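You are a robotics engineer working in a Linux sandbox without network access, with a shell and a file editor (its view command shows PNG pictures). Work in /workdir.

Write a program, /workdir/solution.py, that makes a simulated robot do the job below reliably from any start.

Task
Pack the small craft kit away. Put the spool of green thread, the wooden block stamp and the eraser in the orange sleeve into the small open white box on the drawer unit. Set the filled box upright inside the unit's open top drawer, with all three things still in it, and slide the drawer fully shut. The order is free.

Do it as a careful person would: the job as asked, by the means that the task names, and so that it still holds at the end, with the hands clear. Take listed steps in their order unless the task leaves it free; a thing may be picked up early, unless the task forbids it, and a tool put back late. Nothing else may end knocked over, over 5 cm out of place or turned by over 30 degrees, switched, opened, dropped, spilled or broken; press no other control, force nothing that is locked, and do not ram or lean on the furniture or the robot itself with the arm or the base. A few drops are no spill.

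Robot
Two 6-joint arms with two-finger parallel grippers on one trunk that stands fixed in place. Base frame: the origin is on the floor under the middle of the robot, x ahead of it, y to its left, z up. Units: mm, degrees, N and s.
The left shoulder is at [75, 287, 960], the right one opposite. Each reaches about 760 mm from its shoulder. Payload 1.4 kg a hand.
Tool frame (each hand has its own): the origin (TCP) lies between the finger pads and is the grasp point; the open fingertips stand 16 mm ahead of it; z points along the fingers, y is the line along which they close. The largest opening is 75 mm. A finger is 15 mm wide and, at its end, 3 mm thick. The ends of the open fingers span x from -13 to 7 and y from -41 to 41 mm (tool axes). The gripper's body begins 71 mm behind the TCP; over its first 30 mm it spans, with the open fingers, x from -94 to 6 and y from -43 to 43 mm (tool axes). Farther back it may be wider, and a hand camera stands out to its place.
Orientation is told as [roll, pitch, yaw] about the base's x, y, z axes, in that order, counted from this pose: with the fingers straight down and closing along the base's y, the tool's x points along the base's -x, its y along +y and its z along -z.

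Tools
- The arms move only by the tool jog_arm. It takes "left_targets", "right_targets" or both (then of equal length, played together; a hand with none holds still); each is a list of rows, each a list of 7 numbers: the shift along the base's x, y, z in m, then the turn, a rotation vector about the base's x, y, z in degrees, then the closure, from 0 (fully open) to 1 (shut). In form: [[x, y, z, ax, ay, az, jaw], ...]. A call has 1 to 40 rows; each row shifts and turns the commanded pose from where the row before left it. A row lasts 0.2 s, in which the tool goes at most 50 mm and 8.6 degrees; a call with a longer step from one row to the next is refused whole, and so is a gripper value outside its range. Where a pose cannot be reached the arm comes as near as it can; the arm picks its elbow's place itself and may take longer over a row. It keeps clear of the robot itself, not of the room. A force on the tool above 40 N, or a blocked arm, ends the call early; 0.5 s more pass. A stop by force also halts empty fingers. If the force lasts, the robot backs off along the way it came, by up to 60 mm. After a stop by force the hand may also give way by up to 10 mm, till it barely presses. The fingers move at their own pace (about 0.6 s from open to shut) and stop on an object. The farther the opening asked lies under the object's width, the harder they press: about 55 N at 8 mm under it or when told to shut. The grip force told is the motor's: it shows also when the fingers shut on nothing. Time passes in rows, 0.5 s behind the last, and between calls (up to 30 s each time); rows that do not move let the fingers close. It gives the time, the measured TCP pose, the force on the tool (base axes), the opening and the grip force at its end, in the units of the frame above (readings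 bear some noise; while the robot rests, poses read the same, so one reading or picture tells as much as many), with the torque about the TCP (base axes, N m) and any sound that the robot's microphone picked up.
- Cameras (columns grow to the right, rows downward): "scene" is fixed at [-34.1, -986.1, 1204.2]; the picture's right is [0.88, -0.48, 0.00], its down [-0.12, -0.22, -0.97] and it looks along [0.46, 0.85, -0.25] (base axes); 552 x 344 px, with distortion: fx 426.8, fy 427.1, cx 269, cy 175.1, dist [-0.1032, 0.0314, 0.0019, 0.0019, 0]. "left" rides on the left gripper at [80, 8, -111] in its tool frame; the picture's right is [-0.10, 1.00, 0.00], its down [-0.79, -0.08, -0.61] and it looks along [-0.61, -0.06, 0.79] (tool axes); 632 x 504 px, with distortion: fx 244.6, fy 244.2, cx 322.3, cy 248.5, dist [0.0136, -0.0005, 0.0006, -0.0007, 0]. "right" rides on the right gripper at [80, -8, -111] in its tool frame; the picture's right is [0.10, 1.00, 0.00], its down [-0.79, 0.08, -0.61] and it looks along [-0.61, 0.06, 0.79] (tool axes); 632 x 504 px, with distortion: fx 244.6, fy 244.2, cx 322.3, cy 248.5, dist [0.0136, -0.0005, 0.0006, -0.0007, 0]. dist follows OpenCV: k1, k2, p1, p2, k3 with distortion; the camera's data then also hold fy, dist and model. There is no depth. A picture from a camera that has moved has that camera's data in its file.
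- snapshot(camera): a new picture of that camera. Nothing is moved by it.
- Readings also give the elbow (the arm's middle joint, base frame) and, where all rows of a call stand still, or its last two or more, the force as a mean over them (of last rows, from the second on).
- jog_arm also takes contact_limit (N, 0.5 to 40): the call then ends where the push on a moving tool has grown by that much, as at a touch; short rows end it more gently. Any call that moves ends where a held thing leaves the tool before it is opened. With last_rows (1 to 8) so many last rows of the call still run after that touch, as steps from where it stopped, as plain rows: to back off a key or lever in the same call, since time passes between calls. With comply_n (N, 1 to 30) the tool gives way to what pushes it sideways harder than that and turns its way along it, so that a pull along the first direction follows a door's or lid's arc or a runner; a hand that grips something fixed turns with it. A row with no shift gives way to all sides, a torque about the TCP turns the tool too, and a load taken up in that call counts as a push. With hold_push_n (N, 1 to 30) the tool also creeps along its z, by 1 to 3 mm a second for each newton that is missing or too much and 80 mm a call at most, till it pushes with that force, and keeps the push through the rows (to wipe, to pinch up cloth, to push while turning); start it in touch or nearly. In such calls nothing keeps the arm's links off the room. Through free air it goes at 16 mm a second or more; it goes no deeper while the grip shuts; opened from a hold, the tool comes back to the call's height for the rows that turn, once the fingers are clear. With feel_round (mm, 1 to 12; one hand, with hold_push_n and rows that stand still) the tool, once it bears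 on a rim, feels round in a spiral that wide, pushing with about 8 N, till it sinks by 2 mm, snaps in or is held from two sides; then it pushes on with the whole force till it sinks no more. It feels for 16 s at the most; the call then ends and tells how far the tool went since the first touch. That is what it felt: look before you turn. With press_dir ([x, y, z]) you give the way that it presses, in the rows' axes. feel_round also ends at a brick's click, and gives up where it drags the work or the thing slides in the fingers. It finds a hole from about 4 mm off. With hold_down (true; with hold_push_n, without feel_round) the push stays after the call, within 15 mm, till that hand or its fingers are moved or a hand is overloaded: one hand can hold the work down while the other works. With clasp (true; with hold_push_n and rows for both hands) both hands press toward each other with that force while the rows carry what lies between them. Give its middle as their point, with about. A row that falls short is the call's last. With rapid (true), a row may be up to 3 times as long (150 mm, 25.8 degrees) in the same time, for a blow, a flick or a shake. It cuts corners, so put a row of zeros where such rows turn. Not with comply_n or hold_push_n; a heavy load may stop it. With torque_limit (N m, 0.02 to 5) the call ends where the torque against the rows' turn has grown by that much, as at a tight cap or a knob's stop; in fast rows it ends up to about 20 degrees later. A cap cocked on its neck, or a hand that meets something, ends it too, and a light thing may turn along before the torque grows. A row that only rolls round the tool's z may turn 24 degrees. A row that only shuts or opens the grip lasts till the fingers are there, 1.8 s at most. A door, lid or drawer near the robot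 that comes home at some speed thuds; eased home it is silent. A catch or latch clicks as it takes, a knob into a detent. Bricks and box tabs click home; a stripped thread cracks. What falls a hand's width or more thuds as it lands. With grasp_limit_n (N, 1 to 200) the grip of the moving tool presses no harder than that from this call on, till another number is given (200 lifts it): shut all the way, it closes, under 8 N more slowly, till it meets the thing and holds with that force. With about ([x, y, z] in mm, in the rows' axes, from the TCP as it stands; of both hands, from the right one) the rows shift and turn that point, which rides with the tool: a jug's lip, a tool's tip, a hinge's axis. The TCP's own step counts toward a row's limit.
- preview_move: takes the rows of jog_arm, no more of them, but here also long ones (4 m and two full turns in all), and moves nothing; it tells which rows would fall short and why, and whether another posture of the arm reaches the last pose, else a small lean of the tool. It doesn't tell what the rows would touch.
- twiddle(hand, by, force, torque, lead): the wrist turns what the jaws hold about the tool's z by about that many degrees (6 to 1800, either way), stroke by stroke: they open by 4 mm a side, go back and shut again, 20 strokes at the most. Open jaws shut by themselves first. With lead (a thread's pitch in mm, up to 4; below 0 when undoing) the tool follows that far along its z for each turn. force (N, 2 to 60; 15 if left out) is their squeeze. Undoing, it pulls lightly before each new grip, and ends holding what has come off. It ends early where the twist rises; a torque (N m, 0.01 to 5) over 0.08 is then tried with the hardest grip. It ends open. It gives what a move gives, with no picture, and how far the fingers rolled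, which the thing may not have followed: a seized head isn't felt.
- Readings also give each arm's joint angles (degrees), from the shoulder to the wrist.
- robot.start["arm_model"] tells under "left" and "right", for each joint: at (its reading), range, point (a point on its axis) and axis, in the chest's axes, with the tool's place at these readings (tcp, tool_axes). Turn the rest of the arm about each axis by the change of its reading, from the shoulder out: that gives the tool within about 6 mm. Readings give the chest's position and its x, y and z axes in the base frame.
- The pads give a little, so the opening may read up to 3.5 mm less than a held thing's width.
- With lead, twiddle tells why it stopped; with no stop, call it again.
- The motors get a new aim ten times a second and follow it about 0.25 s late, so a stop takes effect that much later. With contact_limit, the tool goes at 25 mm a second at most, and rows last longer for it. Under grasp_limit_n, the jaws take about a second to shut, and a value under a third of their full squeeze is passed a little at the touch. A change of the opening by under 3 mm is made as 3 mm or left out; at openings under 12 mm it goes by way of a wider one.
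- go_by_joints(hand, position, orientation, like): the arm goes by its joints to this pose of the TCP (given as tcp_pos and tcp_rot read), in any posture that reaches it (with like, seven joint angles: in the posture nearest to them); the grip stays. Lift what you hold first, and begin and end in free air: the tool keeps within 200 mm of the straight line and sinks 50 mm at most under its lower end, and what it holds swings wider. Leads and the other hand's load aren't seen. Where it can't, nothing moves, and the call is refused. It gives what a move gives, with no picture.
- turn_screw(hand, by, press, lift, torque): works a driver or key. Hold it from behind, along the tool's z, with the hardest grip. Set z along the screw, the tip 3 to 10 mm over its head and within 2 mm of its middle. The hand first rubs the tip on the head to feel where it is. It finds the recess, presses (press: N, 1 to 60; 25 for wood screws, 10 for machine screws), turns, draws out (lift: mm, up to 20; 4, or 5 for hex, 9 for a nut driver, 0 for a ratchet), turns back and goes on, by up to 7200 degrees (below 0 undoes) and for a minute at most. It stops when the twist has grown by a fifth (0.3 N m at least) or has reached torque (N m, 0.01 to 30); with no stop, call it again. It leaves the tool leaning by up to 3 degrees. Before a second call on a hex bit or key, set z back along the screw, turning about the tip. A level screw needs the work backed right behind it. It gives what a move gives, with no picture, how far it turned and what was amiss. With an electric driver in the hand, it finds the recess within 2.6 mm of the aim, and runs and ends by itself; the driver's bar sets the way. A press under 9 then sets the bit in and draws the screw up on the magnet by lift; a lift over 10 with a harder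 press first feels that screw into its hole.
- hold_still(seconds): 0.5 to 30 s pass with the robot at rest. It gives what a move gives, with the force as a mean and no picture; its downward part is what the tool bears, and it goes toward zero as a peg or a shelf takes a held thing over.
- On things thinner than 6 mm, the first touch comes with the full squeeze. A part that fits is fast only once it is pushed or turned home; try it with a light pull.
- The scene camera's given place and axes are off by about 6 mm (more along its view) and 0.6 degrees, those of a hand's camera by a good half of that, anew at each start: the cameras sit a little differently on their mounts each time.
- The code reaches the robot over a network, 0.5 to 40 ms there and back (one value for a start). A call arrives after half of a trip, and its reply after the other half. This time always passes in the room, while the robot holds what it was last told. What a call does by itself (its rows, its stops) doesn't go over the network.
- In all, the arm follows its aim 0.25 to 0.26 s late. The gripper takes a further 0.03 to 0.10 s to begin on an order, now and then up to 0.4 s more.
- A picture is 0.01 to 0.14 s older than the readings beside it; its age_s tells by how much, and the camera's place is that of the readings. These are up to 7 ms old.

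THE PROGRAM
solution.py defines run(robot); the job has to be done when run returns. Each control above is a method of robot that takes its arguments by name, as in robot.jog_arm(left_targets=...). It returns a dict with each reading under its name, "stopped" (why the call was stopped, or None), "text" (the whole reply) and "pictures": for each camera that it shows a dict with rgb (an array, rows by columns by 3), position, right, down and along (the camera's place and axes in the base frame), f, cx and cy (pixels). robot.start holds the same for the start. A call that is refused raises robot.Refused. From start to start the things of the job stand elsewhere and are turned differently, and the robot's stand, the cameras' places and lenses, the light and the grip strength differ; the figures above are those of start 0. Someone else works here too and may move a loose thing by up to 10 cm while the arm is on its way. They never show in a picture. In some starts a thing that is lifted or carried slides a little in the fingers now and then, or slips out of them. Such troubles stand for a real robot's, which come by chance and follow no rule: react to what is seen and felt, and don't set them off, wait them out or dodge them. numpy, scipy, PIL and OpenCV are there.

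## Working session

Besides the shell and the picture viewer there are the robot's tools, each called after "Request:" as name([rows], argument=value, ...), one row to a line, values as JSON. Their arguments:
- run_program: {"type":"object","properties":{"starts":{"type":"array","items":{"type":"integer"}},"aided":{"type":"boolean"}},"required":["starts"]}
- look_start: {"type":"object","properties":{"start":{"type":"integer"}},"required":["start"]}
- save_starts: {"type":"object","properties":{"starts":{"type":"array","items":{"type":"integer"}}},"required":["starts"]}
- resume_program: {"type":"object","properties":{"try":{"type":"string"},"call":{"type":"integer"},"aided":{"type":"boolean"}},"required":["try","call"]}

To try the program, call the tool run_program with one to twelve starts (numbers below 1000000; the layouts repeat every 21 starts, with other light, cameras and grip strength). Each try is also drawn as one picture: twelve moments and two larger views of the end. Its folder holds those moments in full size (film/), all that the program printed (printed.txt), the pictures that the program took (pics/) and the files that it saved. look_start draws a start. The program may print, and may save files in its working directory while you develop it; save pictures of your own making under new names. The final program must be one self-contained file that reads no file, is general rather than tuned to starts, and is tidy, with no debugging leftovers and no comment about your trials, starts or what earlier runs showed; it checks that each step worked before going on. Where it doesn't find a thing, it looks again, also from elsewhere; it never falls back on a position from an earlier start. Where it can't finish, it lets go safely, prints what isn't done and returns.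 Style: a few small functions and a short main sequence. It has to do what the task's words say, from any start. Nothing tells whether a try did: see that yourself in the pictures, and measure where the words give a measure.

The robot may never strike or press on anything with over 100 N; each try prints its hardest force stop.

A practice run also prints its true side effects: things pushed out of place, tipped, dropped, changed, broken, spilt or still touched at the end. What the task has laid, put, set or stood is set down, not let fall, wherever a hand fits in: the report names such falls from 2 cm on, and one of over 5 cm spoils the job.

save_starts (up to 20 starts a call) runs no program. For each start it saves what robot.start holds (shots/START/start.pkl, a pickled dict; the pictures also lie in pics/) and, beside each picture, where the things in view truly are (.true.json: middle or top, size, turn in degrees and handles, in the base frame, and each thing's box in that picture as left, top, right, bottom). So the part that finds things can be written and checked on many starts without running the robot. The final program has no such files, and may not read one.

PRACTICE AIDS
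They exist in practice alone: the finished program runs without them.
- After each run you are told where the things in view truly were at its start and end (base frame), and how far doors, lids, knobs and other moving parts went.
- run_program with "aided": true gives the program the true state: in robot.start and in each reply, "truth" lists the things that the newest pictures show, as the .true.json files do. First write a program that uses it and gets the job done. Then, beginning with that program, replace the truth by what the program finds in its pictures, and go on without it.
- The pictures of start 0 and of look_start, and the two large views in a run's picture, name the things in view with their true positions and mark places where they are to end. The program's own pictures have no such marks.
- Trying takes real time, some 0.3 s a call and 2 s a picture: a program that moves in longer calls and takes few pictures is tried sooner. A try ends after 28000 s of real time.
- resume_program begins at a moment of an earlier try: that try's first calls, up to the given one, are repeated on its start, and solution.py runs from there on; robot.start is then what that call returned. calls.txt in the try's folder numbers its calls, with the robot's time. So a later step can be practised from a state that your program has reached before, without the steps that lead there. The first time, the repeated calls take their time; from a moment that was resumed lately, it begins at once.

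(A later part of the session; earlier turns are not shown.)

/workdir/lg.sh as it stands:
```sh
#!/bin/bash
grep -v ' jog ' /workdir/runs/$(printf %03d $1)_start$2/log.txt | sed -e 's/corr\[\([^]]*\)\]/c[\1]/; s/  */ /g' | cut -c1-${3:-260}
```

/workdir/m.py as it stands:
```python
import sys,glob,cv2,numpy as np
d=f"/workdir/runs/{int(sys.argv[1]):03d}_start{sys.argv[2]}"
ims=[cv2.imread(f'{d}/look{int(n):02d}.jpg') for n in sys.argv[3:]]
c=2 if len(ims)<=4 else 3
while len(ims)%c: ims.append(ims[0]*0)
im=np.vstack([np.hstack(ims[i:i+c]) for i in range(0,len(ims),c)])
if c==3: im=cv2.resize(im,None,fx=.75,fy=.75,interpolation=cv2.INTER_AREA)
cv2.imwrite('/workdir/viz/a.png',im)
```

Request:
run_program(starts=[338,341,343,344,345,346,349,350,351,353,355,356], aided=true)

```text
start 338: the program ran to its end; ended at 241 s after 143 calls; force stops 0; side effects: none; picture: runs/034_start338/film.png
truly, at the start (base frame, mm): thread spool middle [720.0, 467.0, 801.0], turned -62.0 degrees; storage box middle [528.0, 498.0, 802.0], turned 100.0 degrees; wood block stamp middle [557.0, 307.0, 793.0], turned 154.0 degrees; eraser middle [479.0, 617.0, 786.0], turned -158.0 degrees; top craft drawer unit drawer inside top [439.0, 326.0, 649.0], turned -45.0 degrees; top craft drawer unit drawer middle [381.0, 267.0, 680.0], slid to 240.0 (shut 0.0, open 335.0); punch plunger middle [629.0, 21.0, 800.0], slid to -0.0 (shut 0.0, open 16.0); punch lever middle [651.0, 43.0, 808.0], turned to -9.0 degrees (shut -9.0, open 2.0)
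truly, at the end (base frame, mm): top craft drawer unit drawer middle [550.0, 437.0, 680.0], slid to -0.0 (shut 0.0, open 335.0); punch plunger middle [629.0, 21.0, 800.0], slid to -0.0 (shut 0.0, open 16.0); punch lever middle [651.0, 43.0, 808.0], turned to -9.0 degrees (shut -9.0, open 2.0); circle punch middle [651.0, 43.0, 784.0], turned -45.0 degrees
truly, parts that move: top craft drawer unit drawer slides from 0 (shut) to 335 (open) mm: 240 at the start, -0 to 240 on the way, -0 at the end; punch plunger slides from 0 (shut) to 16 (open) mm: -0 at the start, -0 to -0 on the way, -0 at the end; punch lever turns from -9 (shut) to 2 (open) degrees: -9 at the start, -9 to -9 on the way, -9 at the end; second craft drawer unit drawer slides from 0 (shut) to 335 (open) mm: 0 at the start, 0 to 0 on the way, 0 at the end; third craft drawer unit drawer slides from 0 (shut) to 335 (open) mm: 0 at the start, 0 to 0 on the way, 0 at the end; stapler arm turns from 0 (shut) to 9 (open) degrees: -0 at the start, -0 to -0 on the way, -0 at the end; press roller turns from 0 (shut) to 360 (open) degrees: 0 at the start, 0 to 0 on the way, 0 at the end; press crank turns from 0 (shut) to 360 (open) degrees: 0 at the start, 0 to 0 on the way, 0 at the end
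The kit is packed away.

start 341: the program ran to its end; ended at 247 s after 143 calls; force stops 0; side effects: none; picture: runs/034_start341/film.png
truly, at the start (base frame, mm): thread spool middle [542.0, 338.0, 801.0], turned 122.0 degrees; storage box middle [629.0, 503.0, 802.0], turned -150.0 degrees; wood block stamp middle [643.0, 304.0, 793.0], turned 157.0 degrees; eraser middle [524.0, 575.0, 786.0], turned 41.0 degrees; top craft drawer unit drawer inside top [439.0, 326.0, 649.0], turned -45.0 degrees; top craft drawer unit drawer middle [381.0, 267.0, 680.0], slid to 240.0 (shut 0.0, open 335.0); punch plunger middle [629.0, 21.0, 800.0], slid to -0.0 (shut 0.0, open 16.0); punch lever middle [651.0, 43.0, 808.0], turned to -9.0 degrees (shut -9.0, open 2.0); circle punch middle [651.0, 43.0, 784.0], turned -45.0 degrees; orange card strip middle [788.0, -117.0, 760.0], its own corners [[761.0, -185.0, 760.0], [851.0, -78.0, 760.0], [816.0, -49.0, 760.0], [726.0, -156.0, 760.0]], 100% lying open
truly, at the end (base frame, mm): top craft drawer unit drawer middle [550.0, 437.0, 680.0], slid to -0.0 (shut 0.0, open 335.0); punch plunger middle [629.0, 21.0, 800.0], slid to -0.0 (shut 0.0, open 16.0); punch lever middle [651.0, 43.0, 808.0], turned to -9.0 degrees (shut -9.0, open 2.0); circle punch middle [651.0, 43.0, 784.0], turned -45.0 degrees; orange card strip middle [788.0, -117.0, 760.0], its own corners [[761.0, -185.0, 760.0], [851.0, -78.0, 760.0], [816.0, -49.0, 760.0], [726.0, -156.0, 760.0]], 100% lying open
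truly, parts that move: top craft drawer unit drawer slides from 0 (shut) to 335 (open) mm: 240 at the start, 0 to 240 on the way, -0 at the end; punch plunger slides from 0 (shut) to 16 (open) mm: -0 at the start, -0 to -0 on the way, -0 at the end; punch lever turns from -9 (shut) to 2 (open) degrees: -9 at the start, -9 to -9 on the way, -9 at the end; second craft drawer unit drawer slides from 0 (shut) to 335 (open) mm: 0 at the start, 0 to 0 on the way, 0 at the end; press crank turns from 0 (shut) to 360 (open) degrees: 0 at the start, 0 to 0 on the way, 0 at the end; press roller turns from 0 (shut) to 360 (open) degrees: 0 at the start, 0 to 0 on the way, 0 at the end; stapler arm turns from 0 (shut) to 9 (open) degrees: -0 at the start, -0 to -0 on the way, -0 at the end; third craft drawer unit drawer slides from 0 (shut) to 335 (open) mm: 0 at the start, 0 to 0 on the way, 0 at the end
The kit is packed away.

start 343: the program ran to its end; ended at 466 s after 253 calls; force stops 0; side effects: none; picture: runs/034_start343/film.png
truly, at the start (base frame, mm): thread spool middle [734.0, -218.0, 801.0], turned -173.0 degrees; storage box middle [707.0, -48.0, 802.0], turned -6.0 degrees; wood block stamp middle [734.0, -148.0, 793.0], turned 160.0 degrees; eraser middle [683.0, 158.0, 786.0], turned -176.0 degrees; top craft drawer unit drawer inside top [591.0, -30.0, 649.0], turned -90.0 degrees; top craft drawer unit drawer middle [508.0, -30.0, 680.0], slid to 240.0 (shut 0.0, open 335.0); punch plunger middle [509.0, -380.0, 800.0], slid to -0.0 (shut 0.0, open 16.0); punch lever middle [541.0, -380.0, 808.0], turned to -9.0 degrees (shut -9.0, open 2.0); orange card strip middle [525.0, -590.0, 760.0], its own corners [[457.0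, -619.0, 760.0], [597.0, -606.0, 760.0], [593.0, -562.0, 760.0], [453.0, -574.0, 760.0]], 100% lying open; circle punch middle [541.0, -380.0, 784.0], turned -90.0 degrees; brown kraft card middle [535.0, -715.0, 760.0], its own corners [[458.0, -764.0, 760.0], [606.0, -771.0, 760.0], [612.0, -667.0, 760.0], [464.0, -659.0, 760.0]], 100% lying open
truly, at the end (base frame, mm): thread spool middle [743.0, 72.0, 674.0], turned -79.0 degrees; storage box middle [752.0, 34.0, 671.0], turned 90.0 degrees; wood block stamp middle [751.0, 20.0, 666.0], turned -87.0 degrees; eraser middle [752.0, 13.0, 686.0], turned 93.0 degrees; top craft drawer unit drawer middle [748.0, -30.0, 680.0], slid to -0.0 (shut 0.0, open 335.0); punch plunger middle [509.0, -380.0, 800.0], slid to -0.0 (shut 0.0, open 16.0); punch lever middle [541.0, -380.0, 808.0], turned to -9.0 degrees (shut -9.0, open 2.0); circle punch middle [541.0, -380.0, 784.0], turned -90.0 degrees
truly, parts that move: top craft drawer unit drawer slides from 0 (shut) to 335 (open) mm: 240 at the start, -0 to 240 on the way, -0 at the end; punch plunger slides from 0 (shut) to 16 (open) mm: -0 at the start, -0 to -0 on the way, -0 at the end; punch lever turns from -9 (shut) to 2 (open) degrees: -9 at the start, -9 to -9 on the way, -9 at the end; second craft drawer unit drawer slides from 0 (shut) to 335 (open) mm: 0 at the start, 0 to 0 on the way, 0 at the end; press crank turns from 0 (shut) to 360 (open) degrees: 0 at the start, 0 to 0 on the way, 0 at the end; press roller turns from 0 (shut) to 360 (open) degrees: 0 at the start, 0 to 0 on the way, 0 at the end; stapler arm turns from 0 (shut) to 9 (open) degrees: -0 at the start, -0 to -0 on the way, -0 at the end
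Starting afresh: the eraser lies elsewhere now
The kit is packed away.

start 344: the program ran to its end; ended at 283 s after 172 calls; force stops 0; side effects: none; picture: runs/034_start344/film.png
truly, at the start (base frame, mm): thread spool middle [731.0, -181.0, 801.0], turned 126.0 degrees; storage box middle [637.0, -27.0, 802.0], turned -163.0 degrees; wood block stamp middle [500.0, -44.0, 793.0], turned 89.0 degrees; eraser middle [552.0, 132.0, 786.0], turned -132.0 degrees; top craft drawer unit drawer inside top [441.0, -30.0, 649.0], turned -90.0 degrees; top craft drawer unit drawer middle [358.0, -30.0, 680.0], slid to 240.0 (shut 0.0, open 335.0); punch plunger middle [359.0, -380.0, 800.0], slid to -0.0 (shut 0.0, open 16.0); punch lever middle [391.0, -380.0, 808.0], turned to -9.0 degrees (shut -9.0, open 2.0); circle punch middle [391.0, -380.0, 784.0], turned -90.0 degrees
truly, at the end (base frame, mm): thread spool middle [614.0, 55.0, 674.0], turned -163.0 degrees; storage box middle [606.0, 20.0, 671.0], turned -91.0 degrees; eraser middle [602.0, 2.0, 686.0], turned -71.0 degrees; top craft drawer unit drawer inside top [681.0, -30.0, 649.0], turned -90.0 degrees; top craft drawer unit drawer middle [598.0, -30.0, 680.0], slid to -0.0 (shut 0.0, open 335.0); punch plunger middle [359.0, -380.0, 800.0], slid to -0.0 (shut 0.0, open 16.0); punch lever middle [391.0, -380.0, 808.0], turned to -9.0 degrees (shut -9.0, open 2.0); circle punch middle [391.0, -380.0, 784.0], turned -90.0 degrees; press crank middle [549.0, -535.0, 863.0], turned to 0.0 degrees (shut 0.0, open 360.0); orange card strip middle [375.0, -590.0, 760.0], its own corners [[307.0, -619.0, 760.0], [447.0, -606.0, 760.0], [443.0, -562.0, 760.0], [303.0,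 -574.0, 760.0]], 100% lying open
truly, parts that move: top craft drawer unit drawer slides from 0 (shut) to 335 (open) mm: 240 at the start, -0 to 240 on the way, -0 at the end; punch plunger slides from 0 (shut) to 16 (open) mm: -0 at the start, -0 to -0 on the way, -0 at the end; punch lever turns from -9 (shut) to 2 (open) degrees: -9 at the start, -9 to -9 on the way, -9 at the end; stapler arm turns from 0 (shut) to 9 (open) degrees: -0 at the start, -0 to -0 on the way, -0 at the end; press roller turns from 0 (shut) to 360 (open) degrees: 0 at the start, 0 to 0 on the way, 0 at the end; press crank turns from 0 (shut) to 360 (open) degrees: 0 at the start, 0 to 0 on the way, 0 at the end; third craft drawer unit drawer slides from 0 (shut) to 335 (open) mm: 0 at the start, 0 to 0 on the way, 0 at the end
The kit is packed away.

start 345: the program ran to its end; ended at 356 s after 211 calls; force stops 0; side effects: none; picture: runs/034_start345/film.png
truly, at the start (base frame, mm): thread spool middle [674.0, -242.0, 801.0], turned -93.0 degrees; storage box middle [715.0, -45.0, 802.0], turned 158.0 degrees; wood block stamp middle [566.0, -253.0, 793.0], turned 32.0 degrees; eraser middle [618.0, 72.0, 786.0], turned 15.0 degrees; top craft drawer unit drawer inside top [491.0, -80.0, 649.0], turned -90.0 degrees; top craft drawer unit drawer middle [408.0, -80.0, 680.0], slid to 240.0 (shut 0.0, open 335.0); punch plunger middle [409.0, -430.0, 800.0], slid to -0.0 (shut 0.0, open 16.0); punch lever middle [441.0, -430.0, 808.0], turned to -9.0 degrees (shut -9.0, open 2.0); circle punch middle [441.0, -430.0, 784.0], turned -90.0 degrees
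truly, at the end (base frame, mm): thread spool middle [676.0, -1.0, 674.0], turned -18.0 degrees; storage box middle [675.0, -36.0, 671.0], turned -91.0 degrees; wood block stamp middle [675.0, -57.0, 666.0], turned 88.0 degrees; eraser middle [682.0, -57.0, 686.0], turned 27.0 degrees; top craft drawer unit drawer middle [648.0, -80.0, 680.0], slid to -0.0 (shut 0.0, open 335.0); punch plunger middle [409.0, -430.0, 800.0], slid to -0.0 (shut 0.0, open 16.0); punch lever middle [441.0, -430.0, 808.0], turned to -9.0 degrees (shut -9.0, open 2.0); circle punch middle [441.0, -430.0, 784.0], turned -90.0 degrees
truly, parts that move: top craft drawer unit drawer slides from 0 (shut) to 335 (open) mm: 240 at the start, -0 to 240 on the way, -0 at the end; punch plunger slides from 0 (shut) to 16 (open) mm: -0 at the start, -0 to -0 on the way, -0 at the end; punch lever turns from -9 (shut) to 2 (open) degrees: -9 at the start, -9 to -9 on the way, -9 at the end; press crank turns from 0 (shut) to 360 (open) degrees: 0 at the start, 0 to 0 on the way, 0 at the end; press roller turns from 0 (shut) to 360 (open) degrees: 0 at the start, 0 to 0 on the way, 0 at the end; second craft drawer unit drawer slides from 0 (shut) to 335 (open) mm: 0 at the start, 0 to 0 on the way, 0 at the end; third craft drawer unit drawer slides from 0 (shut) to 335 (open) mm: 0 at the start, 0 to 0 on the way, 0 at the end; stapler arm turns from 0 (shut) to 9 (open) degrees: -0 at the start, -0 to -0 on the way, -0 at the end
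The kit is packed away.

start 346: the program ran to its end; ended at 247 s after 142 calls; force stops 0; side effects: none; picture: runs/034_start346/film.png
truly, at the start (base frame, mm): thread spool middle [733.0, 442.0, 801.0], turned 102.0 degrees; storage box middle [424.0, 490.0, 802.0], turned 142.0 degrees; wood block stamp middle [626.0, 268.0, 793.0], turned 162.0 degrees; eraser middle [504.0, 579.0, 786.0], turned 74.0 degrees; top craft drawer unit drawer inside top [439.0, 326.0, 649.0], turned -45.0 degrees; top craft drawer unit drawer middle [381.0, 267.0, 680.0], slid to 240.0 (shut 0.0, open 335.0); punch plunger middle [629.0, 21.0, 800.0], slid to -0.0 (shut 0.0, open 16.0); punch lever middle [651.0, 43.0, 808.0], turned to -9.0 degrees (shut -9.0, open 2.0)
truly, at the end (base frame, mm): thread spool middle [574.0, 469.0, 674.0], turned 157.0 degrees; storage box middle [583.0, 439.0, 671.0], turned 135.0 degrees; wood block stamp middle [595.0, 419.0, 678.0], turned -150.0 degrees; top craft drawer unit drawer inside top [609.0, 496.0, 649.0], turned -45.0 degrees; top craft drawer unit drawer middle [550.0, 437.0, 680.0], slid to -0.0 (shut 0.0, open 335.0); punch plunger middle [629.0, 21.0, 800.0], slid to -0.0 (shut 0.0, open 16.0); punch lever middle [651.0, 43.0, 808.0], turned to -9.0 degrees (shut -9.0, open 2.0)
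truly, parts that move: top craft drawer unit drawer slides from 0 (shut) to 335 (open) mm: 240 at the start, -0 to 240 on the way, -0 at the end; punch plunger slides from 0 (shut) to 16 (open) mm: -0 at the start, -0 to -0 on the way, -0 at the end; punch lever turns from -9 (shut) to 2 (open) degrees: -9 at the start, -9 to -9 on the way, -9 at the end; second craft drawer unit drawer slides from 0 (shut) to 335 (open) mm: 0 at the start, 0 to 0 on the way, 0 at the end; third craft drawer unit drawer slides from 0 (shut) to 335 (open) mm: 0 at the start, 0 to 0 on the way, 0 at the end; stapler arm turns from 0 (shut) to 9 (open) degrees: -0 at the start, -0 to -0 on the way, -0 at the end; press roller turns from 0 (shut) to 360 (open) degrees: 0 at the start, 0 to 0 on the way, 0 at the end; press crank turns from 0 (shut) to 360 (open) degrees: 0 at the start, 0 to 0 on the way, 0 at the end
The kit is packed away.

start 349: the program ran to its end; ended at 420 s after 244 calls; force stops 0; side effects: none; picture: runs/034_start349/film.png
truly, at the start (base frame, mm): thread spool middle [752.0, -222.0, 801.0], turned -177.0 degrees; storage box middle [680.0, -113.0, 802.0], turned 172.0 degrees; wood block stamp middle [599.0, -235.0, 793.0], turned 8.0 degrees; eraser middle [672.0, 55.0, 786.0], turned -121.0 degrees; top craft drawer unit drawer inside top [491.0, -80.0, 649.0], turned -90.0 degrees; top craft drawer unit drawer middle [408.0, -80.0, 680.0], slid to 240.0 (shut 0.0, open 335.0); punch plunger middle [409.0, -430.0, 800.0], slid to -0.0 (shut 0.0, open 16.0); punch lever middle [441.0, -430.0, 808.0], turned to -9.0 degrees (shut -9.0, open 2.0); circle punch middle [441.0, -430.0, 784.0], turned -90.0 degrees
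truly, at the end (base frame, mm): thread spool middle [642.0, -19.0, 674.0], turned -93.0 degrees; storage box middle [650.0, -52.0, 671.0], turned -90.0 degrees; wood block stamp middle [639.0, -75.0, 666.0], turned -164.0 degrees; eraser middle [633.0, -80.0, 686.0], turned -124.0 degrees; top craft drawer unit drawer middle [648.0, -80.0, 680.0], slid to -0.0 (shut 0.0, open 335.0); punch plunger middle [409.0, -430.0, 800.0], slid to -0.0 (shut 0.0, open 16.0); punch lever middle [441.0, -430.0, 808.0], turned to -9.0 degrees (shut -9.0, open 2.0); circle punch middle [441.0, -430.0, 784.0], turned -90.0 degrees
truly, parts that move: top craft drawer unit drawer slides from 0 (shut) to 335 (open) mm: 240 at the start, -0 to 240 on the way, -0 at the end; punch plunger slides from 0 (shut) to 16 (open) mm: -0 at the start, -0 to -0 on the way, -0 at the end; punch lever turns from -9 (shut) to 2 (open) degrees: -9 at the start, -9 to -9 on the way, -9 at the end; second craft drawer unit drawer slides from 0 (shut) to 335 (open) mm: 0 at the start, 0 to 0 on the way, 0 at the end; press roller turns from 0 (shut) to 360 (open) degrees: 0 at the start, 0 to 0 on the way, 0 at the end; press crank turns from 0 (shut) to 360 (open) degrees: 0 at the start, 0 to 0 on the way, 0 at the end; stapler arm turns from 0 (shut) to 9 (open) degrees: -0 at the start, -0 to -0 on the way, -0 at the end; third craft drawer unit drawer slides from 0 (shut) to 335 (open) mm: 0 at the start, 0 to 0 on the way, 0 at the end
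Starting afresh: the eraser lies elsewhere now
The kit is packed away.

start 350: the program ran to its end; ended at 259 s after 137 calls; force stops 0; side effects: none; picture: runs/034_start350/film.png
truly, at the start (base frame, mm): thread spool middle [683.0, 355.0, 801.0], turned -54.0 degrees; storage box middle [520.0, 324.0, 802.0], turned -20.0 degrees; wood block stamp middle [548.0, 165.0, 793.0], turned 85.0 degrees; eraser middle [475.0, 478.0, 786.0], turned -69.0 degrees; top craft drawer unit drawer inside top [404.0, 220.0, 649.0], turned -45.0 degrees; top craft drawer unit drawer middle [345.0, 161.0, 680.0], slid to 240.0 (shut 0.0, open 335.0); punch plunger middle [593.0, -86.0, 800.0], slid to -0.0 (shut 0.0, open 16.0); punch lever middle [616.0, -63.0, 808.0], turned to -9.0 degrees (shut -9.0, open 2.0); circle punch middle [616.0, -63.0, 784.0], turned -45.0 degrees; orange card strip middle [753.0, -223.0, 760.0], its own corners [[725.0, -291.0, 760.0], [815.0, -184.0, 760.0], [781.0, -155.0, 760.0], [691.0, -262.0, 760.0]], 100% lying open
truly, at the end (base frame, mm): thread spool middle [561.0, 274.0, 674.0], turned -98.0 degrees; storage box middle [551.0, 312.0, 671.0], turned -91.0 degrees; wood block stamp middle [558.0, 329.0, 666.0], turned -167.0 degrees; eraser middle [558.0, 326.0, 686.0], turned 15.0 degrees; top craft drawer unit drawer inside top [573.0, 390.0, 649.0], turned -45.0 degrees; top craft drawer unit drawer middle [515.0, 331.0, 680.0], slid to -0.0 (shut 0.0, open 335.0); punch plunger middle [593.0, -86.0, 800.0], slid to -0.0 (shut 0.0, open 16.0); punch lever middle [616.0, -63.0, 808.0], turned to -9.0 degrees (shut -9.0, open 2.0); circle punch middle [616.0, -63.0, 784.0], turned -45.0 degrees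; orange card strip middle [753.0, -223.0, 760.0], its own corners [[725.0, -291.0, 760.0], [815.0, -184.0, 760.0], [781.0, -155.0, 760.0], [691.0, -262.0, 760.0]], 100% lying open
truly, parts that move: top craft drawer unit drawer slides from 0 (shut) to 335 (open) mm: 240 at the start, -0 to 240 on the way, -0 at the end; punch plunger slides from 0 (shut) to 16 (open) mm: -0 at the start, -0 to -0 on the way, -0 at the end; punch lever turns from -9 (shut) to 2 (open) degrees: -9 at the start, -9 to -9 on the way, -9 at the end; second craft drawer unit drawer slides from 0 (shut) to 335 (open) mm: 0 at the start, 0 to 0 on the way, 0 at the end; stapler arm turns from 0 (shut) to 9 (open) degrees: -0 at the start, -0 to -0 on the way, -0 at the end; press roller turns from 0 (shut) to 360 (open) degrees: 0 at the start, 0 to 0 on the way, 0 at the end; press crank turns from 0 (shut) to 360 (open) degrees: 0 at the start, 0 to 0 on the way, 0 at the end; third craft drawer unit drawer slides from 0 (shut) to 335 (open) mm: 0 at the start, 0 to 0 on the way, 0 at the end
The kit is packed away.

start 351: the program ran to its end; ended at 259 s after 142 calls; force stops 0; side effects: none; picture: runs/034_start351/film.png
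truly, at the start (base frame, mm): thread spool middle [585.0, 573.0, 801.0], turned 62.0 degrees; storage box middle [366.0, 508.0, 802.0], turned 137.0 degrees; wood block stamp middle [528.0, 343.0, 793.0], turned 100.0 degrees; eraser middle [482.0, 580.0, 786.0], turned 121.0 degrees; top craft drawer unit drawer inside top [368.0, 397.0, 649.0], turned -45.0 degrees; top craft drawer unit drawer middle [310.0, 338.0, 680.0], slid to 240.0 (shut 0.0, open 335.0); orange card strip middle [718.0, -46.0, 760.0], its own corners [[690.0, -114.0, 760.0], [780.0, -7.0, 760.0], [745.0, 22.0, 760.0], [655.0, -85.0, 760.0]], 100% lying open; punch plunger middle [558.0, 91.0, 800.0], slid to -0.0 (shut 0.0, open 16.0)
truly, at the end (base frame, mm): thread spool middle [520.0, 508.0, 667.0], turned 132.0 degrees; storage box middle [501.0, 518.0, 671.0], turned 135.0 degrees; top craft drawer unit drawer middle [480.0, 508.0, 680.0], slid to -0.0 (shut 0.0, open 335.0); punch plunger middle [558.0, 91.0, 800.0], slid to -0.0 (shut 0.0, open 16.0); punch lever middle [580.0, 114.0, 808.0], turned to -9.0 degrees (shut -9.0, open 2.0); circle punch middle [581.0, 114.0, 784.0], turned -45.0 degrees; orange card strip middle [718.0, -46.0, 760.0], its own corners [[690.0, -114.0, 760.0], [780.0, -7.0, 760.0], [745.0, 22.0, 760.0], [655.0, -85.0, 760.0]], 100% lying open
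truly, parts that move: top craft drawer unit drawer slides from 0 (shut) to 335 (open) mm: 240 at the start, -0 to 240 on the way, -0 at the end; punch plunger slides from 0 (shut) to 16 (open) mm: -0 at the start, -0 to -0 on the way, -0 at the end; stapler arm turns from 0 (shut) to 9 (open) degrees: -0 at the start, -0 to -0 on the way, -0 at the end; punch lever turns from -9 (shut) to 2 (open) degrees: -9 at the start, -9 to -9 on the way, -9 at the end; press crank turns from 0 (shut) to 360 (open) degrees: 0 at the start, 0 to 0 on the way, 0 at the end; press roller turns from 0 (shut) to 360 (open) degrees: 0 at the start, 0 to 0 on the way, 0 at the end
The kit is packed away.

start 353: the program ran to its end; ended at 682 s after 366 calls; force stops 0; side effects: thanks stamp on the floor; picture: runs/034_start353/film.png
truly, at the start (base frame, mm): thread spool middle [724.0, -106.0, 801.0], turned 164.0 degrees; storage box middle [546.0, 56.0, 802.0], turned 149.0 degrees; wood block stamp middle [575.0, -199.0, 793.0], turned 86.0 degrees; eraser middle [664.0, 43.0, 786.0], turned 70.0 degrees; top craft drawer unit drawer inside top [441.0, -30.0, 649.0], turned -90.0 degrees; top craft drawer unit drawer middle [358.0, -30.0, 680.0], slid to 240.0 (shut 0.0, open 335.0); punch plunger middle [359.0, -380.0, 800.0], slid to -0.0 (shut 0.0, open 16.0); punch lever middle [391.0, -380.0, 808.0], turned to -9.0 degrees (shut -9.0, open 2.0); circle punch middle [391.0, -380.0, 784.0], turned -90.0 degrees
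truly, at the end (base frame, mm): wood block stamp middle [851.0, -268.0, 13.0], turned -4.0 degrees; top craft drawer unit drawer middle [598.0, -30.0, 680.0], slid to -0.0 (shut 0.0, open 335.0); punch lever middle [391.0, -380.0, 808.0], turned to -9.0 degrees (shut -9.0, open 2.0); circle punch middle [391.0, -380.0, 784.0], turned -90.0 degrees; press crank middle [549.0, -535.0, 863.0], turned to 0.0 degrees (shut 0.0, open 360.0); orange card strip middle [375.0, -590.0, 760.0], its own corners [[307.0, -619.0, 760.0], [447.0, -606.0, 760.0], [443.0, -562.0, 760.0], [303.0, -574.0, 760.0]], 100% lying open
truly, parts that move: top craft drawer unit drawer slides from 0 (shut) to 335 (open) mm: 240 at the start, -0 to 240 on the way, -0 at the end; punch plunger slides from 0 (shut) to 16 (open) mm: -0 at the start, -0 to -0 on the way, -0 at the end; punch lever turns from -9 (shut) to 2 (open) degrees: -9 at the start, -9 to -9 on the way, -9 at the end; press crank turns from 0 (shut) to 360 (open) degrees: 0 at the start, 0 to 0 on the way, 0 at the end; stapler arm turns from 0 (shut) to 9 (open) degrees: -0 at the start, -0 to -0 on the way, -0 at the end; press roller turns from 0 (shut) to 360 (open) degrees: 0 at the start, 0 to 0 on the way, 0 at the end; second craft drawer unit drawer slides from 0 (shut) to 335 (open) mm: 0 at the start, 0 to 0 on the way, 0 at the end; third craft drawer unit drawer slides from 0 (shut) to 335 (open) mm: 0 at the start, 0 to 0 on the way, 0 at the end
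Starting afresh: the stamp is gone from the hand or the box from its place
Not done: the stamp was not seen in the box

start 355: the program ran to its end; ended at 276 s after 159 calls; force stops 0; side effects: none; picture: runs/034_start355/film.png
truly, at the start (base frame, mm): thread spool middle [662.0, 397.0, 801.0], turned 139.0 degrees; storage box middle [604.0, 526.0, 802.0], turned -52.0 degrees; wood block stamp middle [515.0, 406.0, 793.0], turned 18.0 degrees; eraser middle [434.0, 512.0, 786.0], turned -18.0 degrees; top craft drawer unit drawer inside top [439.0, 326.0, 649.0], turned -45.0 degrees; top craft drawer unit drawer middle [381.0, 267.0, 680.0], slid to 240.0 (shut 0.0, open 335.0); punch plunger middle [629.0, 21.0, 800.0], slid to -0.0 (shut 0.0, open 16.0); punch lever middle [651.0, 43.0, 808.0], turned to -9.0 degrees (shut -9.0, open 2.0)
truly, at the end (base frame, mm): top craft drawer unit drawer middle [550.0, 437.0, 680.0], slid to -0.0 (shut 0.0, open 335.0); punch plunger middle [629.0, 21.0, 800.0], slid to -0.0 (shut 0.0, open 16.0); punch lever middle [651.0, 43.0, 808.0], turned to -9.0 degrees (shut -9.0, open 2.0); circle punch middle [651.0, 43.0, 784.0], turned -45.0 degrees
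truly, parts that move: top craft drawer unit drawer slides from 0 (shut) to 335 (open) mm: 240 at the start, 0 to 240 on the way, -0 at the end; punch plunger slides from 0 (shut) to 16 (open) mm: -0 at the start, -0 to -0 on the way, -0 at the end; punch lever turns from -9 (shut) to 2 (open) degrees: -9 at the start, -9 to -9 on the way, -9 at the end; second craft drawer unit drawer slides from 0 (shut) to 335 (open) mm: 0 at the start, 0 to 0 on the way, 0 at the end; stapler arm turns from 0 (shut) to 9 (open) degrees: -0 at the start, -0 to -0 on the way, -0 at the end; press roller turns from 0 (shut) to 360 (open) degrees: 0 at the start, 0 to 0 on the way, 0 at the end; press crank turns from 0 (shut) to 360 (open) degrees: 0 at the start, 0 to 0 on the way, 0 at the end; third craft drawer unit drawer slides from 0 (shut) to 335 (open) mm: 0 at the start, 0 to 0 on the way, 0 at the end
Starting afresh: the stamp lies elsewhere now
The kit is packed away.

start 356: the program ran to its end; ended at 363 s after 209 calls; force stops 0; side effects: none; picture: runs/034_start356/film.png
truly, at the start (base frame, mm): thread spool middle [740.0, -181.0, 801.0], turned 84.0 degrees; storage box middle [688.0, -26.0, 802.0], turned -14.0 degrees; wood block stamp middle [508.0, -142.0, 793.0], turned -79.0 degrees; eraser middle [571.0, 78.0, 786.0], turned -62.0 degrees; top craft drawer unit drawer inside top [441.0, -30.0, 649.0], turned -90.0 degrees; top craft drawer unit drawer middle [358.0, -30.0, 680.0], slid to 240.0 (shut 0.0, open 335.0); punch plunger middle [359.0, -380.0, 800.0], slid to -0.0 (shut 0.0, open 16.0); punch lever middle [391.0, -380.0, 808.0], turned to -9.0 degrees (shut -9.0, open 2.0); circle punch middle [391.0, -380.0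, 784.0], turned -90.0 degrees
truly, at the end (base frame, mm): thread spool middle [588.0, 19.0, 674.0], turned -176.0 degrees; storage box middle [587.0, -16.0, 671.0], turned 90.0 degrees; wood block stamp middle [585.0, -42.0, 666.0], turned 92.0 degrees; eraser middle [585.0, -34.0, 686.0], turned 92.0 degrees; top craft drawer unit drawer middle [598.0, -30.0, 680.0], slid to -0.0 (shut 0.0, open 335.0); punch plunger middle [359.0, -380.0, 800.0], slid to -0.0 (shut 0.0, open 16.0); punch lever middle [391.0, -380.0, 808.0], turned to -9.0 degrees (shut -9.0, open 2.0); circle punch middle [391.0, -380.0, 784.0], turned -90.0 degrees; press crank middle [549.0, -535.0, 863.0], turned to 0.0 degrees (shut 0.0, open 360.0); orange card strip middle [375.0, -590.0, 760.0], its own corners [[307.0, -619.0, 760.0], [447.0, -606.0, 760.0], [443.0, -562.0, 760.0], [303.0, -574.0, 760.0]], 100% lying open
truly, parts that move: top craft drawer unit drawer slides from 0 (shut) to 335 (open) mm: 240 at the start, -0 to 240 on the way, -0 at the end; punch plunger slides from 0 (shut) to 16 (open) mm: -0 at the start, -0 to -0 on the way, -0 at the end; punch lever turns from -9 (shut) to 2 (open) degrees: -9 at the start, -9 to -9 on the way, -9 at the end; press crank turns from 0 (shut) to 360 (open) degrees: 0 at the start, 0 to 0 on the way, 0 at the end; press roller turns from 0 (shut) to 360 (open) degrees: 0 at the start, 0 to 0 on the way, 0 at the end; second craft drawer unit drawer slides from 0 (shut) to 335 (open) mm: 0 at the start, 0 to 0 on the way, 0 at the end; stapler arm turns from 0 (shut) to 9 (open) degrees: -0 at the start, -0 to -0 on the way, -0 at the end; third craft drawer unit drawer slides from 0 (shut) to 335 (open) mm: 0 at the start,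 0 to 0 on the way, 0 at the end
The kit is packed away.
```

```bash
cd /workdir && python sm.py 34 | cut -c1-250; grep -n -B32 -A6 'is gone' runs/034_start353/log.txt | sed 's/  */ /g' | cut -c1-280
```

```text
034_start338 
  1|era>box l t30 w22 g0 c10 
  6|spo>box l t55 w28 g-1 c9 
  11|sta>box l t25 w32 g-1 c9 
  17|box>wer l t35 w3 g-0 c15 !#139 heard: click <25|The kit is packed away.> [ 241| 302] 
034_start341 
  1|sta>box l t40 w32 g-1 c7 
  6|era>box l t40 w22 g-0 c10 
  11|spo>box l t30 w28 g0 c9 
  17|box>wer l t45 w3 g-2 c12 !#139 heard: click <25|The kit is packed away.> [ 246| 303] 
034_start343 
  1|box>rer r t60 w3 g-2 c28 
  6|sta>rer r t65 w32 g-4 c12 
  11|era>rer l t45 w22 g-0 c10 L12:corr[12.3, 16.0, 3.4] <13|Starting afresh: the eraser lies elsewhere now> 
  14|box>wer r t55 w3 g-4 c15 
  19|sta>box r t45 w32 g-1 c5 
  24|era>rer l t65 w22 g-6 c12 
  29|spo>box r t55 w28 g-1 c5 
  34|era>box l t35 w22 g-3 c7 !#249 heard: click <42|The kit is packed away.> [ 466| 446] 
034_start344 L1:corr[-13.4, 14.8, 6.2] 
  1|sta>box r t40 w32 g-0 c7 
  6|spo>box r t55 w28 g-1 c7 
  11|era>box r t50 w22 g-1 c10 
  17|box>wer r t45 w3 g-2 c14 L27:corr[-11.3, 13.8, 3.7] !#167 heard: click <29|The kit is packed away.> [ 283| 319] 
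034_start345 
  2|box>rer r t55 w3 g-4 c18 
  7|spo>box r t40 w28 g-0 c12 
  12|sta>box r t25 w32 g-2 c9 
  17|era>box l t40 w22 g-0 c10 
  24|box>wer r t35 w3 g-1 c16 !#207 heard: click <35|The kit is packed away.> [ 356| 371] 
034_start346 L1:corr[-8.3, 15.4, 8.4] 
  2|era>box l t25 w22 g0 c9 
  7|spo>box l t55 w28 g-2 c10 
  12|sta>box l t30 w32 g0 c9 
  18|box>wer l t25 w3 g-2 c10 !#138 heard: click <26|The kit is packed away.> [ 247| 312] 
034_start349 
  1|box>rer r t45 w3 g-0 c27 
  6|sta>box r t40 w32 g-0 c7 
  11|spo>box r t55 w28 g-1 c8 
  16|era>rer l t45 w62 g-6 c10 
  22|era>box r t40 w22 g-1 c10 <23|Starting afresh: the eraser lies elsewhere now> 
  24|era>box l t45 w22 g-7 c9 L28:erae(5,-10,1 y-1) 
  30|box>wer r t30 w3 g0 c14 !#239 heard: click <41|The kit is packed away.> [ 420| 420] 
034_start350 
  1|spo>box l t45 w28 g-0 c9 
  6|sta>box l t25 w32 g0 c9 
  11|era>box l t25 w22 g0 c9 
  17|box>wer l t45 w3 g-0 c11 !#132 heard: click <25|The kit is packed away.> [ 258| 307] 
034_start351 L1:corr[4.1, -0.7, 14.0] 
  2|spo>box l t35 w28 g-0 c10 
  7|sta>box l t25 w32 g0 c9 
  12|era>box l t30 w22 g-2 c10 
  18|box>wer l t25 w3 g0 c10 L21:erae(8,9,21 y-1),spoe(-7,-13,9 y0) L22:erae(7,9,21 y-0),spoe(-8,-12,6 y0) L23:erae(-0,-12,21 y4),spoe(-1,10,11 y0) L24:stae(1,3,11 y-1),erae(-1,5,26 y-4),spoe(-0,6,11 y0) L25:spoe(4,-1,11 y0) !#137 heard: click <26|Th
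034_start353 
  1|box>rer l t25 w3 g0 c27 
  6|era>rer r t50 w22 g-10 c11 
  12|spo>box r t55 w28 g-1 c6 
  17|sta>box r t30 w32 g-3 c7 L20:stae(-11,-14,22 y-2),box?,spo? <20|Starting afresh: the stamp is gone from the hand or the box from its place> L21:stae(-3,10,13 y-0),box?,spo? !#131 heard: thud L22:box?,sta? L23:sta? L24:sta? L25:sta? L26:sta? L27:
  31|era>box l t30 w22 g0 c7 L32:sta? L33:sta? L34:sta? L35:sta? L36:sta? L37:sta? L38:sta? L39:sta? L40:sta? L41:sta? L42:sta? L43:sta? L44:sta? L45:sta? L46:sta? L47:sta? L48:sta? L49:sta? L50:sta? L51:sta? L52:sta? L53:sta? 
  53|box>wer l t40 w3 g-0 c18 L54:sta? L55:stae(-167,222,780 y-3) L59:sta? L60:sta? L61:sta? L62:sta? L63:sta? L64:sta? L65:sta? L66:sta? L67:sta? L68:sta? L69:sta? L70:sta? L71:sta? L72:sta? L73:sta? L74:sta? L75:sta? L76:sta? L77:sta? L78:sta? L79:
034_start355 
  1|spo>box l t50 w28 g-1 c9 
  6|sta>box l t30 w32 g-1 c8 <7|Starting afresh: the stamp lies elsewhere now> 
  9|sta>box l t30 w32 g0 c6 
  14|era>box l t30 w22 g0 c10 
  20|box>wer l t30 w3 g-1 c15 L27:corr[14.4, -1.6, 7.3] !#154 heard: click <28|The kit is packed away.> [ 276| 327] 
034_start356 
  2|box>rer r t55 w3 g-1 c16 
  7|spo>box r t55 w28 g-3 c8 
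  12|sta>box r t25 w32 g0 c9 
  17|era>box l t40 w22 g-0 c10 
  24|box>wer r t25 w3 g0 c18 !#204 heard: click <35|The kit is packed away.> [ 363| 397] 
90-[ 153| 214] #90 jog r n4 d[ -5.6 6.2 -23.9] r2 -> [561.2 110.2 840.9] F[2.6 1.4 0.1] gap 25.6 
91-[ 153| 214] lower to (85,138,46 t55 h43) left [ 0.8 -2.1 -1.7 -0.1 0.1 -0.3]
92-[ 154| 222] LOOK 16 r (84,138,47 t55 h43) corr[-0.2 -1.3 -0.7 -0.2 0. -0.3] box+[8 7 5](67,120,23 y31)e(-1,3,1 y1) sta-[0 -1 0](94,-168,14 y87)e(-0,1,0 y1) era-[0 -1 0](45,-28,6 y153)e(2,-0,0 y-1) spo+[7 9 2](90,147,39 y164 L22)e(1,8,-0 y0) dr-241
93-[ 157| 223] #93 jog r n1 d[ 0.4 1.9 15. ] r2 -> [558.4 109.8 837.1] F[ 9.3 6.3 -2.4] gap 25.6 
94-[ 158| 224] #94 jog r n1 d[1.9 0. 4.8] r1 -> [559.3 109.6 839.2] F[ 0.2 0.2 -2.6] gap 25.6 
95-[ 159| 225] #95 jog r n2 d[ -4.3 0.1 -26.4] r2 -> [557.8 111.3 832.2] F[-4.2 -2.2 1.8] gap 25.6 
96-[ 159| 225] lower to (82,139,35 t55 h44) left [ 1.1 -0.6 -2.7 0. 0. -0.3]
97-[ 160| 225] #96 jog r n3 d[ 2.1 1.2 14.5] r1 -> [558.1 111.8 833.9] F[-2.2 -2.3 -1. ] gap 25.6 
98-[ 161| 226] #97 jog r n3 d[0. 0. 0.] r0 -> [558. 112.1 833.9] F[-1. 0.9 -1.3] gap 47.7 
99-[ 162| 227] #98 jog r n3 d[ 2.3 1.7 67.3] r1 -> [559.8 113.9 894.9] F[-2.4 -2.2 -1.3] gap 47.7 
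100-[ 163| 232] LOOK 17 r (84,141,101 t56 h44) corr[ 0.6 -0.4 -0.3 -0.1 0.2 0. ] box+[8 7 6](68,118,23 y30)e(-0,1,1 y-0) sta-[0 -1 0](94,-168,14 y87)e(-0,1,0 y1) era-[0 -1 0](45,-28,6 y153)e(2,-0,0 y-1) spo+[8 9 10](85,148,25 y163)e(-0,4,-0 y0) dr-241
101-[ 163| 238] CARRY stamp in_box right from (92,-176,17 t30 h-79) w32 gap71 g-3 to (52,111,20 t30 h45) v-5 c7
102-[ 167| 239] #101 jog r n3 d[0. 0. 0.] r0 -> [559.6 113.9 895.4] F[-0.6 -0.5 -1.8] gap 71.6 
103-[ 175| 242] #102 jog r n38 d[ 9.1 -320.5 -36.1] r126 -> [ 616.7 -193.4 884.1] F[-8.8 -4.5 -4.3] gap 71.6 
104-[ 176| 242] #103 jog r n5 d[-49.3 -6.9 -0.7] r11 -> [ 598.8 -197.7 864.7] F[ 9.6 1.8 -3. ] gap 71.6 
105-[ 177| 243] #104 jog r n3 d[-30.4 -5.8 8.2] r6 -> [ 564.9 -205. 872.9] F[ 9.4 2.5 -0.8] gap 71.6 
106-[ 178| 245] LOOK 18 r (82,-178,89 t29 h-78) corr[-6.4 -1. 10.5 0.8 1.8 2. ] box-[0 -1 0](68,118,23 y30)e(-0,1,1 y-0) sta+[7 10 10](95,-171,14 y85)e(1,-2,0 y-1) era-[0 -1 0](45,-28,6 y153)e(2,-0,0 y-1) spo-[0 -1 0](85,148,25 y163)e(-0,4,-0 y0) dr-241
107-[ 181| 246] #107 jog r n4 d[ 9.7 -2.2 -19.8] r4 -> [ 576.6 -205.4 866.6] F[-1.9 -2.4 -0.8] gap 71.6 
108-[ 182| 246] #108 jog r n2 d[-4.4 -0.6 -6.6] r2 -> [ 573.9 -206.4 854.3] F[ 1.3 0.4 -0.8] gap 71.6 
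109-[ 183| 247] #109 jog r n5 d[ 3.7 1.8 -20.8] r1 -> [ 550.7 -212. 830. ] F[5.3 0.9 0.4] gap 71.6 
110-[ 185| 247] #110 jog r n5 d[ 22.3 8.2 -16.7] r5 -> [ 572.8 -205. 820.4] F[-9.6 -3.7 -0.7] gap 71.6 
111-[ 185| 247] lower to (94,-178,42 t30 h-81) left [ 1.5 -0.5 3. -0.1 -0.3 0.3]
112-[ 186| 248] #111 jog r n5 d[ -0.2 -6.1 -23.8] r1 -> [ 573.3 -208.3 797.6] F[10.2 4.6 1.9] gap 71.6 
113-[ 186| 248] lower to (94,-178,17 t30 h-81) left [ 1. 2.8 0.8 0.2 -0.6 -0.1]
114-[ 187| 249] #112 jog r n1 d[ 4.2 8.8 12.7] r2 -> [ 573.6 -204.9 800.3] F[ 5.5 0.3 -0.7] gap 71.6 
115-[ 188| 254] LOOK 19 r (91,-178,19 t30 h-81) corr[-1.6 -0.4 0.7 -0.4 -0.3 0.4] box-[0 -1 0](68,118,23 y30)e(-0,1,1 y-0) sta+[8 9 9](96,-172,14 y86)e(2,-3,0 y-0) era-[0 -1 0](45,-28,6 y153)e(2,-0,0 y-1) spo-[0 -1 0](85,148,25 y163)e(-0,4,-0 y0) dr-241
116-[ 190| 255] #115 jog r n1 d[ -1.3 -6.1 -12.7] r2 -> [ 577.1 -206.8 800.6] F[-13.1 -3.8 0.3] gap 71.6 
117-[ 191| 256] #116 jog r n3 d[0. 0. 0.] r0 -> [ 576.1 -207.2 797.7] F[4.9 2.8 1.9] gap 31.4 
118-[ 194| 257] #117 jog r n7 d[-6.9 -1.8 94.2] r1 -> [ 598.2 -201.2 882.5] F[ 5.7 0.7 -2.4] gap 31.0 
119-[ 202| 263] #118 jog r n36 d[-65. 288.4 -25.1] r125 -> [504. 74.3 866.4] F[-7.1 -7.4 -0.5] gap 31.0 
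120-[ 205| 266] #119 jog r n15 d[30.2 5.5 1.9] r7 -> [533.2 84.4 867. ] F[-10.7 -6.8 -1.2] gap 31.0 
121-[ 206| 276] LOOK 20 r (52,104,84 t30 h46) corr[ 1.7 -7.1 -1.8 -0.2 -0.6 0.7] box-[6 5 6] sta+[5 8 7](43,95,71 y44 L19)e(-11,-14,22 y-2) era-[0 -1 0](45,-28,6 y153)e(2,-0,0 y-1) spo-[6 9 2] dr-241
122:[ 206| 276] PRINT Starting afresh: the stamp is gone from the hand or the box from its place
123-[ 210| 279] #123 jog r n2 d[-4. -3.1 44.4] r2 -> [529.3 80.4 914.8] F[-8.1 -6. -2.4] gap 31.0 
124-[ 218| 284] #124 jog r n35 d[ 28.5 -284.9 -40.7] r126 -> [ 565.9 -202.2 873.9] F[1.9 1.8 0.1] gap 31.0 
125-[ 219| 285] #125 jog r n4 d[-6.4 -0.8 14. ] r2 -> [ 579. -198.9 883.2] F[-8.9 -4. -3.7] gap 31.0 
126-[ 220| 286] #126 jog r n4 d[-19.6 -5.3 4.3] r5 -> [ 564.1 -202.7 872.9] F[-9.8 -3.8 -5.5] gap 31.0 
127-[ 222| 291] LOOK 21 r (82,-180,89 t29 h-80) corr[-1.5 2.6 -1.4 1.2 -0.1 -0.6] box- sta+[6 8 7](80,-166,76 y97 L17)e(-3,10,13 y-0) era-[0 -1 0](45,-28,6 y153)e(2,-0,0 y-1) spo- dr-241
128-[ 226| 294] #129 jog r n14 d[ 15.2 1. -61.8] r2 -> [ 577.1 -204. 837.9] F[10.2 3.2 5.6] gap 31.0 
```

```bash
cd /workdir && sed -n 128,140p runs/034_start353/log.txt | sed 's/  */ /g' | cut -c1-280; python m.py 34 353 19 20 21 22; ./lg.sh 34 351 300 | grep -E 'LOOK (18|19|2[0-6]) '
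```

```text
[ 226| 294] #129 jog r n14 d[ 15.2 1. -61.8] r2 -> [ 577.1 -204. 837.9] F[10.2 3.2 5.6] gap 31.0 
[ 226| 294] lower to (94,-180,17 t30 h-80) left [ -0.9 1.3 -36.1 0.5 1.7 -0.4]
[ 227| 295] #130 jog r n3 d[-1.8 -1.7 19.5] r1 -> [ 564. -207.7 838.5] F[10.8 4. 1. ] gap 31.0 
[ 228| 295] #131 jog r n3 d[0. 0. 0.] r0 -> [ 563.6 -207.6 838.1] F[ 0.3 0. -0.4] gap 46.9 heard: thud
[ 230| 296] #132 jog r n3 d[-6.3 -1.7 37.9] r0 -> [ 583. -202.8 870.2] F[ 7.5 0.9 -2.5] gap 46.9 
[ 231| 296] #133 jog r n3 d[0. 0. 0.] r0 -> [ 582.8 -202.5 870. ] F[-1.6 -1.4 -3.3] gap 75.0 
[ 237| 298] #134 jog r n27 d[-38.2 5.9 95. ] r91 -> [ 515.8 -204.1 969. ] F[5.7 1.6 2.6] gap 75.0 
[ 239| 299] #135 jog r n8 d[ 27.9 8.9 -10.4] r8 -> [ 542.1 -195.3 965.6] F[-6.5 -1. -2.1] gap 75.0 
[ 240| 306] LOOK 22 r (62,-167,181 t20 h10) corr[ 2.1 6.2 0.5 -1.2 -0.6 -0.5] box-[9 8 5] sta-[2 0 10] era+[8 10 10](45,-28,6 y152)e(2,-0,0 y-2) spo+[6 9 10](95,202,22 y162)e(4,8,-4 y0) dr-241
[ 246| 308] #138 jog r n16 d[-256.3 -78.1 61. ] r21 -> [ 287.1 -273.2 1022.5] F[2. 1.4 1. ] gap 75.0 
[ 248| 309] #139 jog l n3 d[0. 0. 0.] r0 -> [ 284.6 275.8 1025.3] F[1.2 0.1 1.2] gap 75.0 
[ 252| 310] #140 jog l n19 d[ 277.1 -111.2 -89.8] r25 -> [559.5 169.3 938.5] F[-10.7 3.9 -3.1] gap 75.0 
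[ 253| 317] LOOK 23 l (80,205,159 t20 h-14) corr[ 0.4 -2.7 4.2 0.2 -0. -0.2] box+[8 7 8](66,178,22 y1)e(3,-0,0 y-1) sta-[5 4 9] era+[8 10 10](45,-28,6 y154)e(2,-0,0 y-0) spo+[8 9 10](93,196,24 y80)e(2,2,-0 y0) dr-241
[ 157| 230] LOOK 18 l (76,66,97 t0 h-12) c[-1.3 -4.9 -6.7 0.2 -0.4 0.1] box+[8 7 10](39,82,22 y92)e(2,2,0 y0) sta-[5 4 8](41,105,16 y93)e(4,2,-1 y-1) era+[8 9 10](39,104,36 y93)e(2,2,-1 y1) spo+[8 9 10](34,43,24 y152)e(1,1,-1 y0) dr-242
[ 167| 244] LOOK 19 l (-7,86,85 t25 h-88) c[ 0.6 2.9 5.4 -0.2 0.6 0.1] box+[8 7 8](36,80,22 y92)e(-1,0,0 y0) sta-[6 8 6](38,103,16 y93)e(1,1,-1 y-1) era+[6 9 10](39,104,36 y93)e(2,2,-1 y1) spo+[7 9 8](35,42,24 y152)e(1,-0,-1 y0) dr-242
[ 174| 253] LOOK 20 l (-12,81,34 t25 h-88) c[-0.4 -1. -0.2 -0.1 -0.1 -0.1] box+[8 7 7](37,80,22 y92)e(-0,0,0 y0) sta-[7 6 3](38,104,16 y93)e(1,1,-1 y-1) era+[6 9 9](39,103,36 y94)e(2,1,-1 y2) spo+[7 9 3](35,42,24 y152)e(2,-1,-1 y0) dr-242
[ 186| 267] LOOK 21 l (-156,3,106 t25 h-90) c[-5. -2.3 2.2 -0.8 -0.2 0.3] box+[9 8 6](-106,-3,93 y90)e(2,6,2 y0) sta-(-104,20,86 y91)e(-20,3,-0 y-4) era+(-102,20,105 y91)e(8,9,21 y-1) spo+(-109,-41,96 y150)e(-7,-13,9 y0) dr-242
[ 199| 286] LOOK 22 l (-152,5,-81 t24 h-90) c[ 0.3 -0.4 1.4 1.1 -0.2 -0.2] box+[9 8 6](-103,-2,-96 y89)e(0,7,-1 y-1) sta-(-101,21,-102 y90)e(-22,4,-2 y-4) era+(-99,21,-82 y91)e(7,9,21 y-0) spo+(-106,-40,-93 y149)e(-8,-12,6 y0) dr-242
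[ 209| 301] LOOK 23 l (-147,0,91 t25 h-90) c[-1.1 -2.1 0.3 0.1 -0.1 -0.4] box+[9 8 5](-101,-4,-109 y90)e(1,5,0 y-0) sta-[5 4 5](-99,19,-115 y91)e(-21,2,-1 y-4) era+[6 6 9](-105,0,-95 y96)e(-0,-12,21 y4) spo+[6 9 8](-97,-19,-102 y86 L90)e(-1,10,11 y0) dr-242
[ 218| 312] LOOK 24 l (-75,-26,68 t1 h-37) c[ 0.3 -1.8 -8.6 -0.1 0.2 -0.1] box+[9 8 10](-101,-4,-109 y90)e(1,4,0 y-0) sta+[7 9 10](-76,21,-103 y94)e(1,3,11 y-1) era+[7 9 10](-106,17,-90 y88 L90)e(-1,5,26 y-4) spo+[7 10 9](-96,-23,-102 y86 L90)e(-0,6,11 y0) dr-242
[ 229| 318] LOOK 25 l (-271,-123,76 t28 h-76) c[-5.1 -4.5 -1. 0.5 0.8 -0.8] box+[7 6 3](-96,-8,-109 y90)e(6,0,0 y-0) sta-[0 -1 0](-71,17,-103 y94)e(6,-1,11 y-1) era-[0 -1 0](-101,13,-90 y88 L90)e(4,1,26 y-4) spo+[7 8 4](-92,-30,-102 y86 L90)e(4,-1,11 y0) dr-243
[ 236| 324] LOOK 26 l (-266,-117,-31 t29 h-74) c[-1.2 0.2 0.9 -0.1 -0.5 -0.1] box-[4 3 2](-96,-8,-109 y90)e(6,0,0 y-0) sta-[0 -1 0](-71,17,-103 y94)e(6,-1,11 y-1) era-[0 -1 0](-101,13,-90 y88 L90)e(4,1,26 y-4) spo-[5 4 2](-92,-30,-102 y86 L90)e(4,-1,11 y0) dr-243
```

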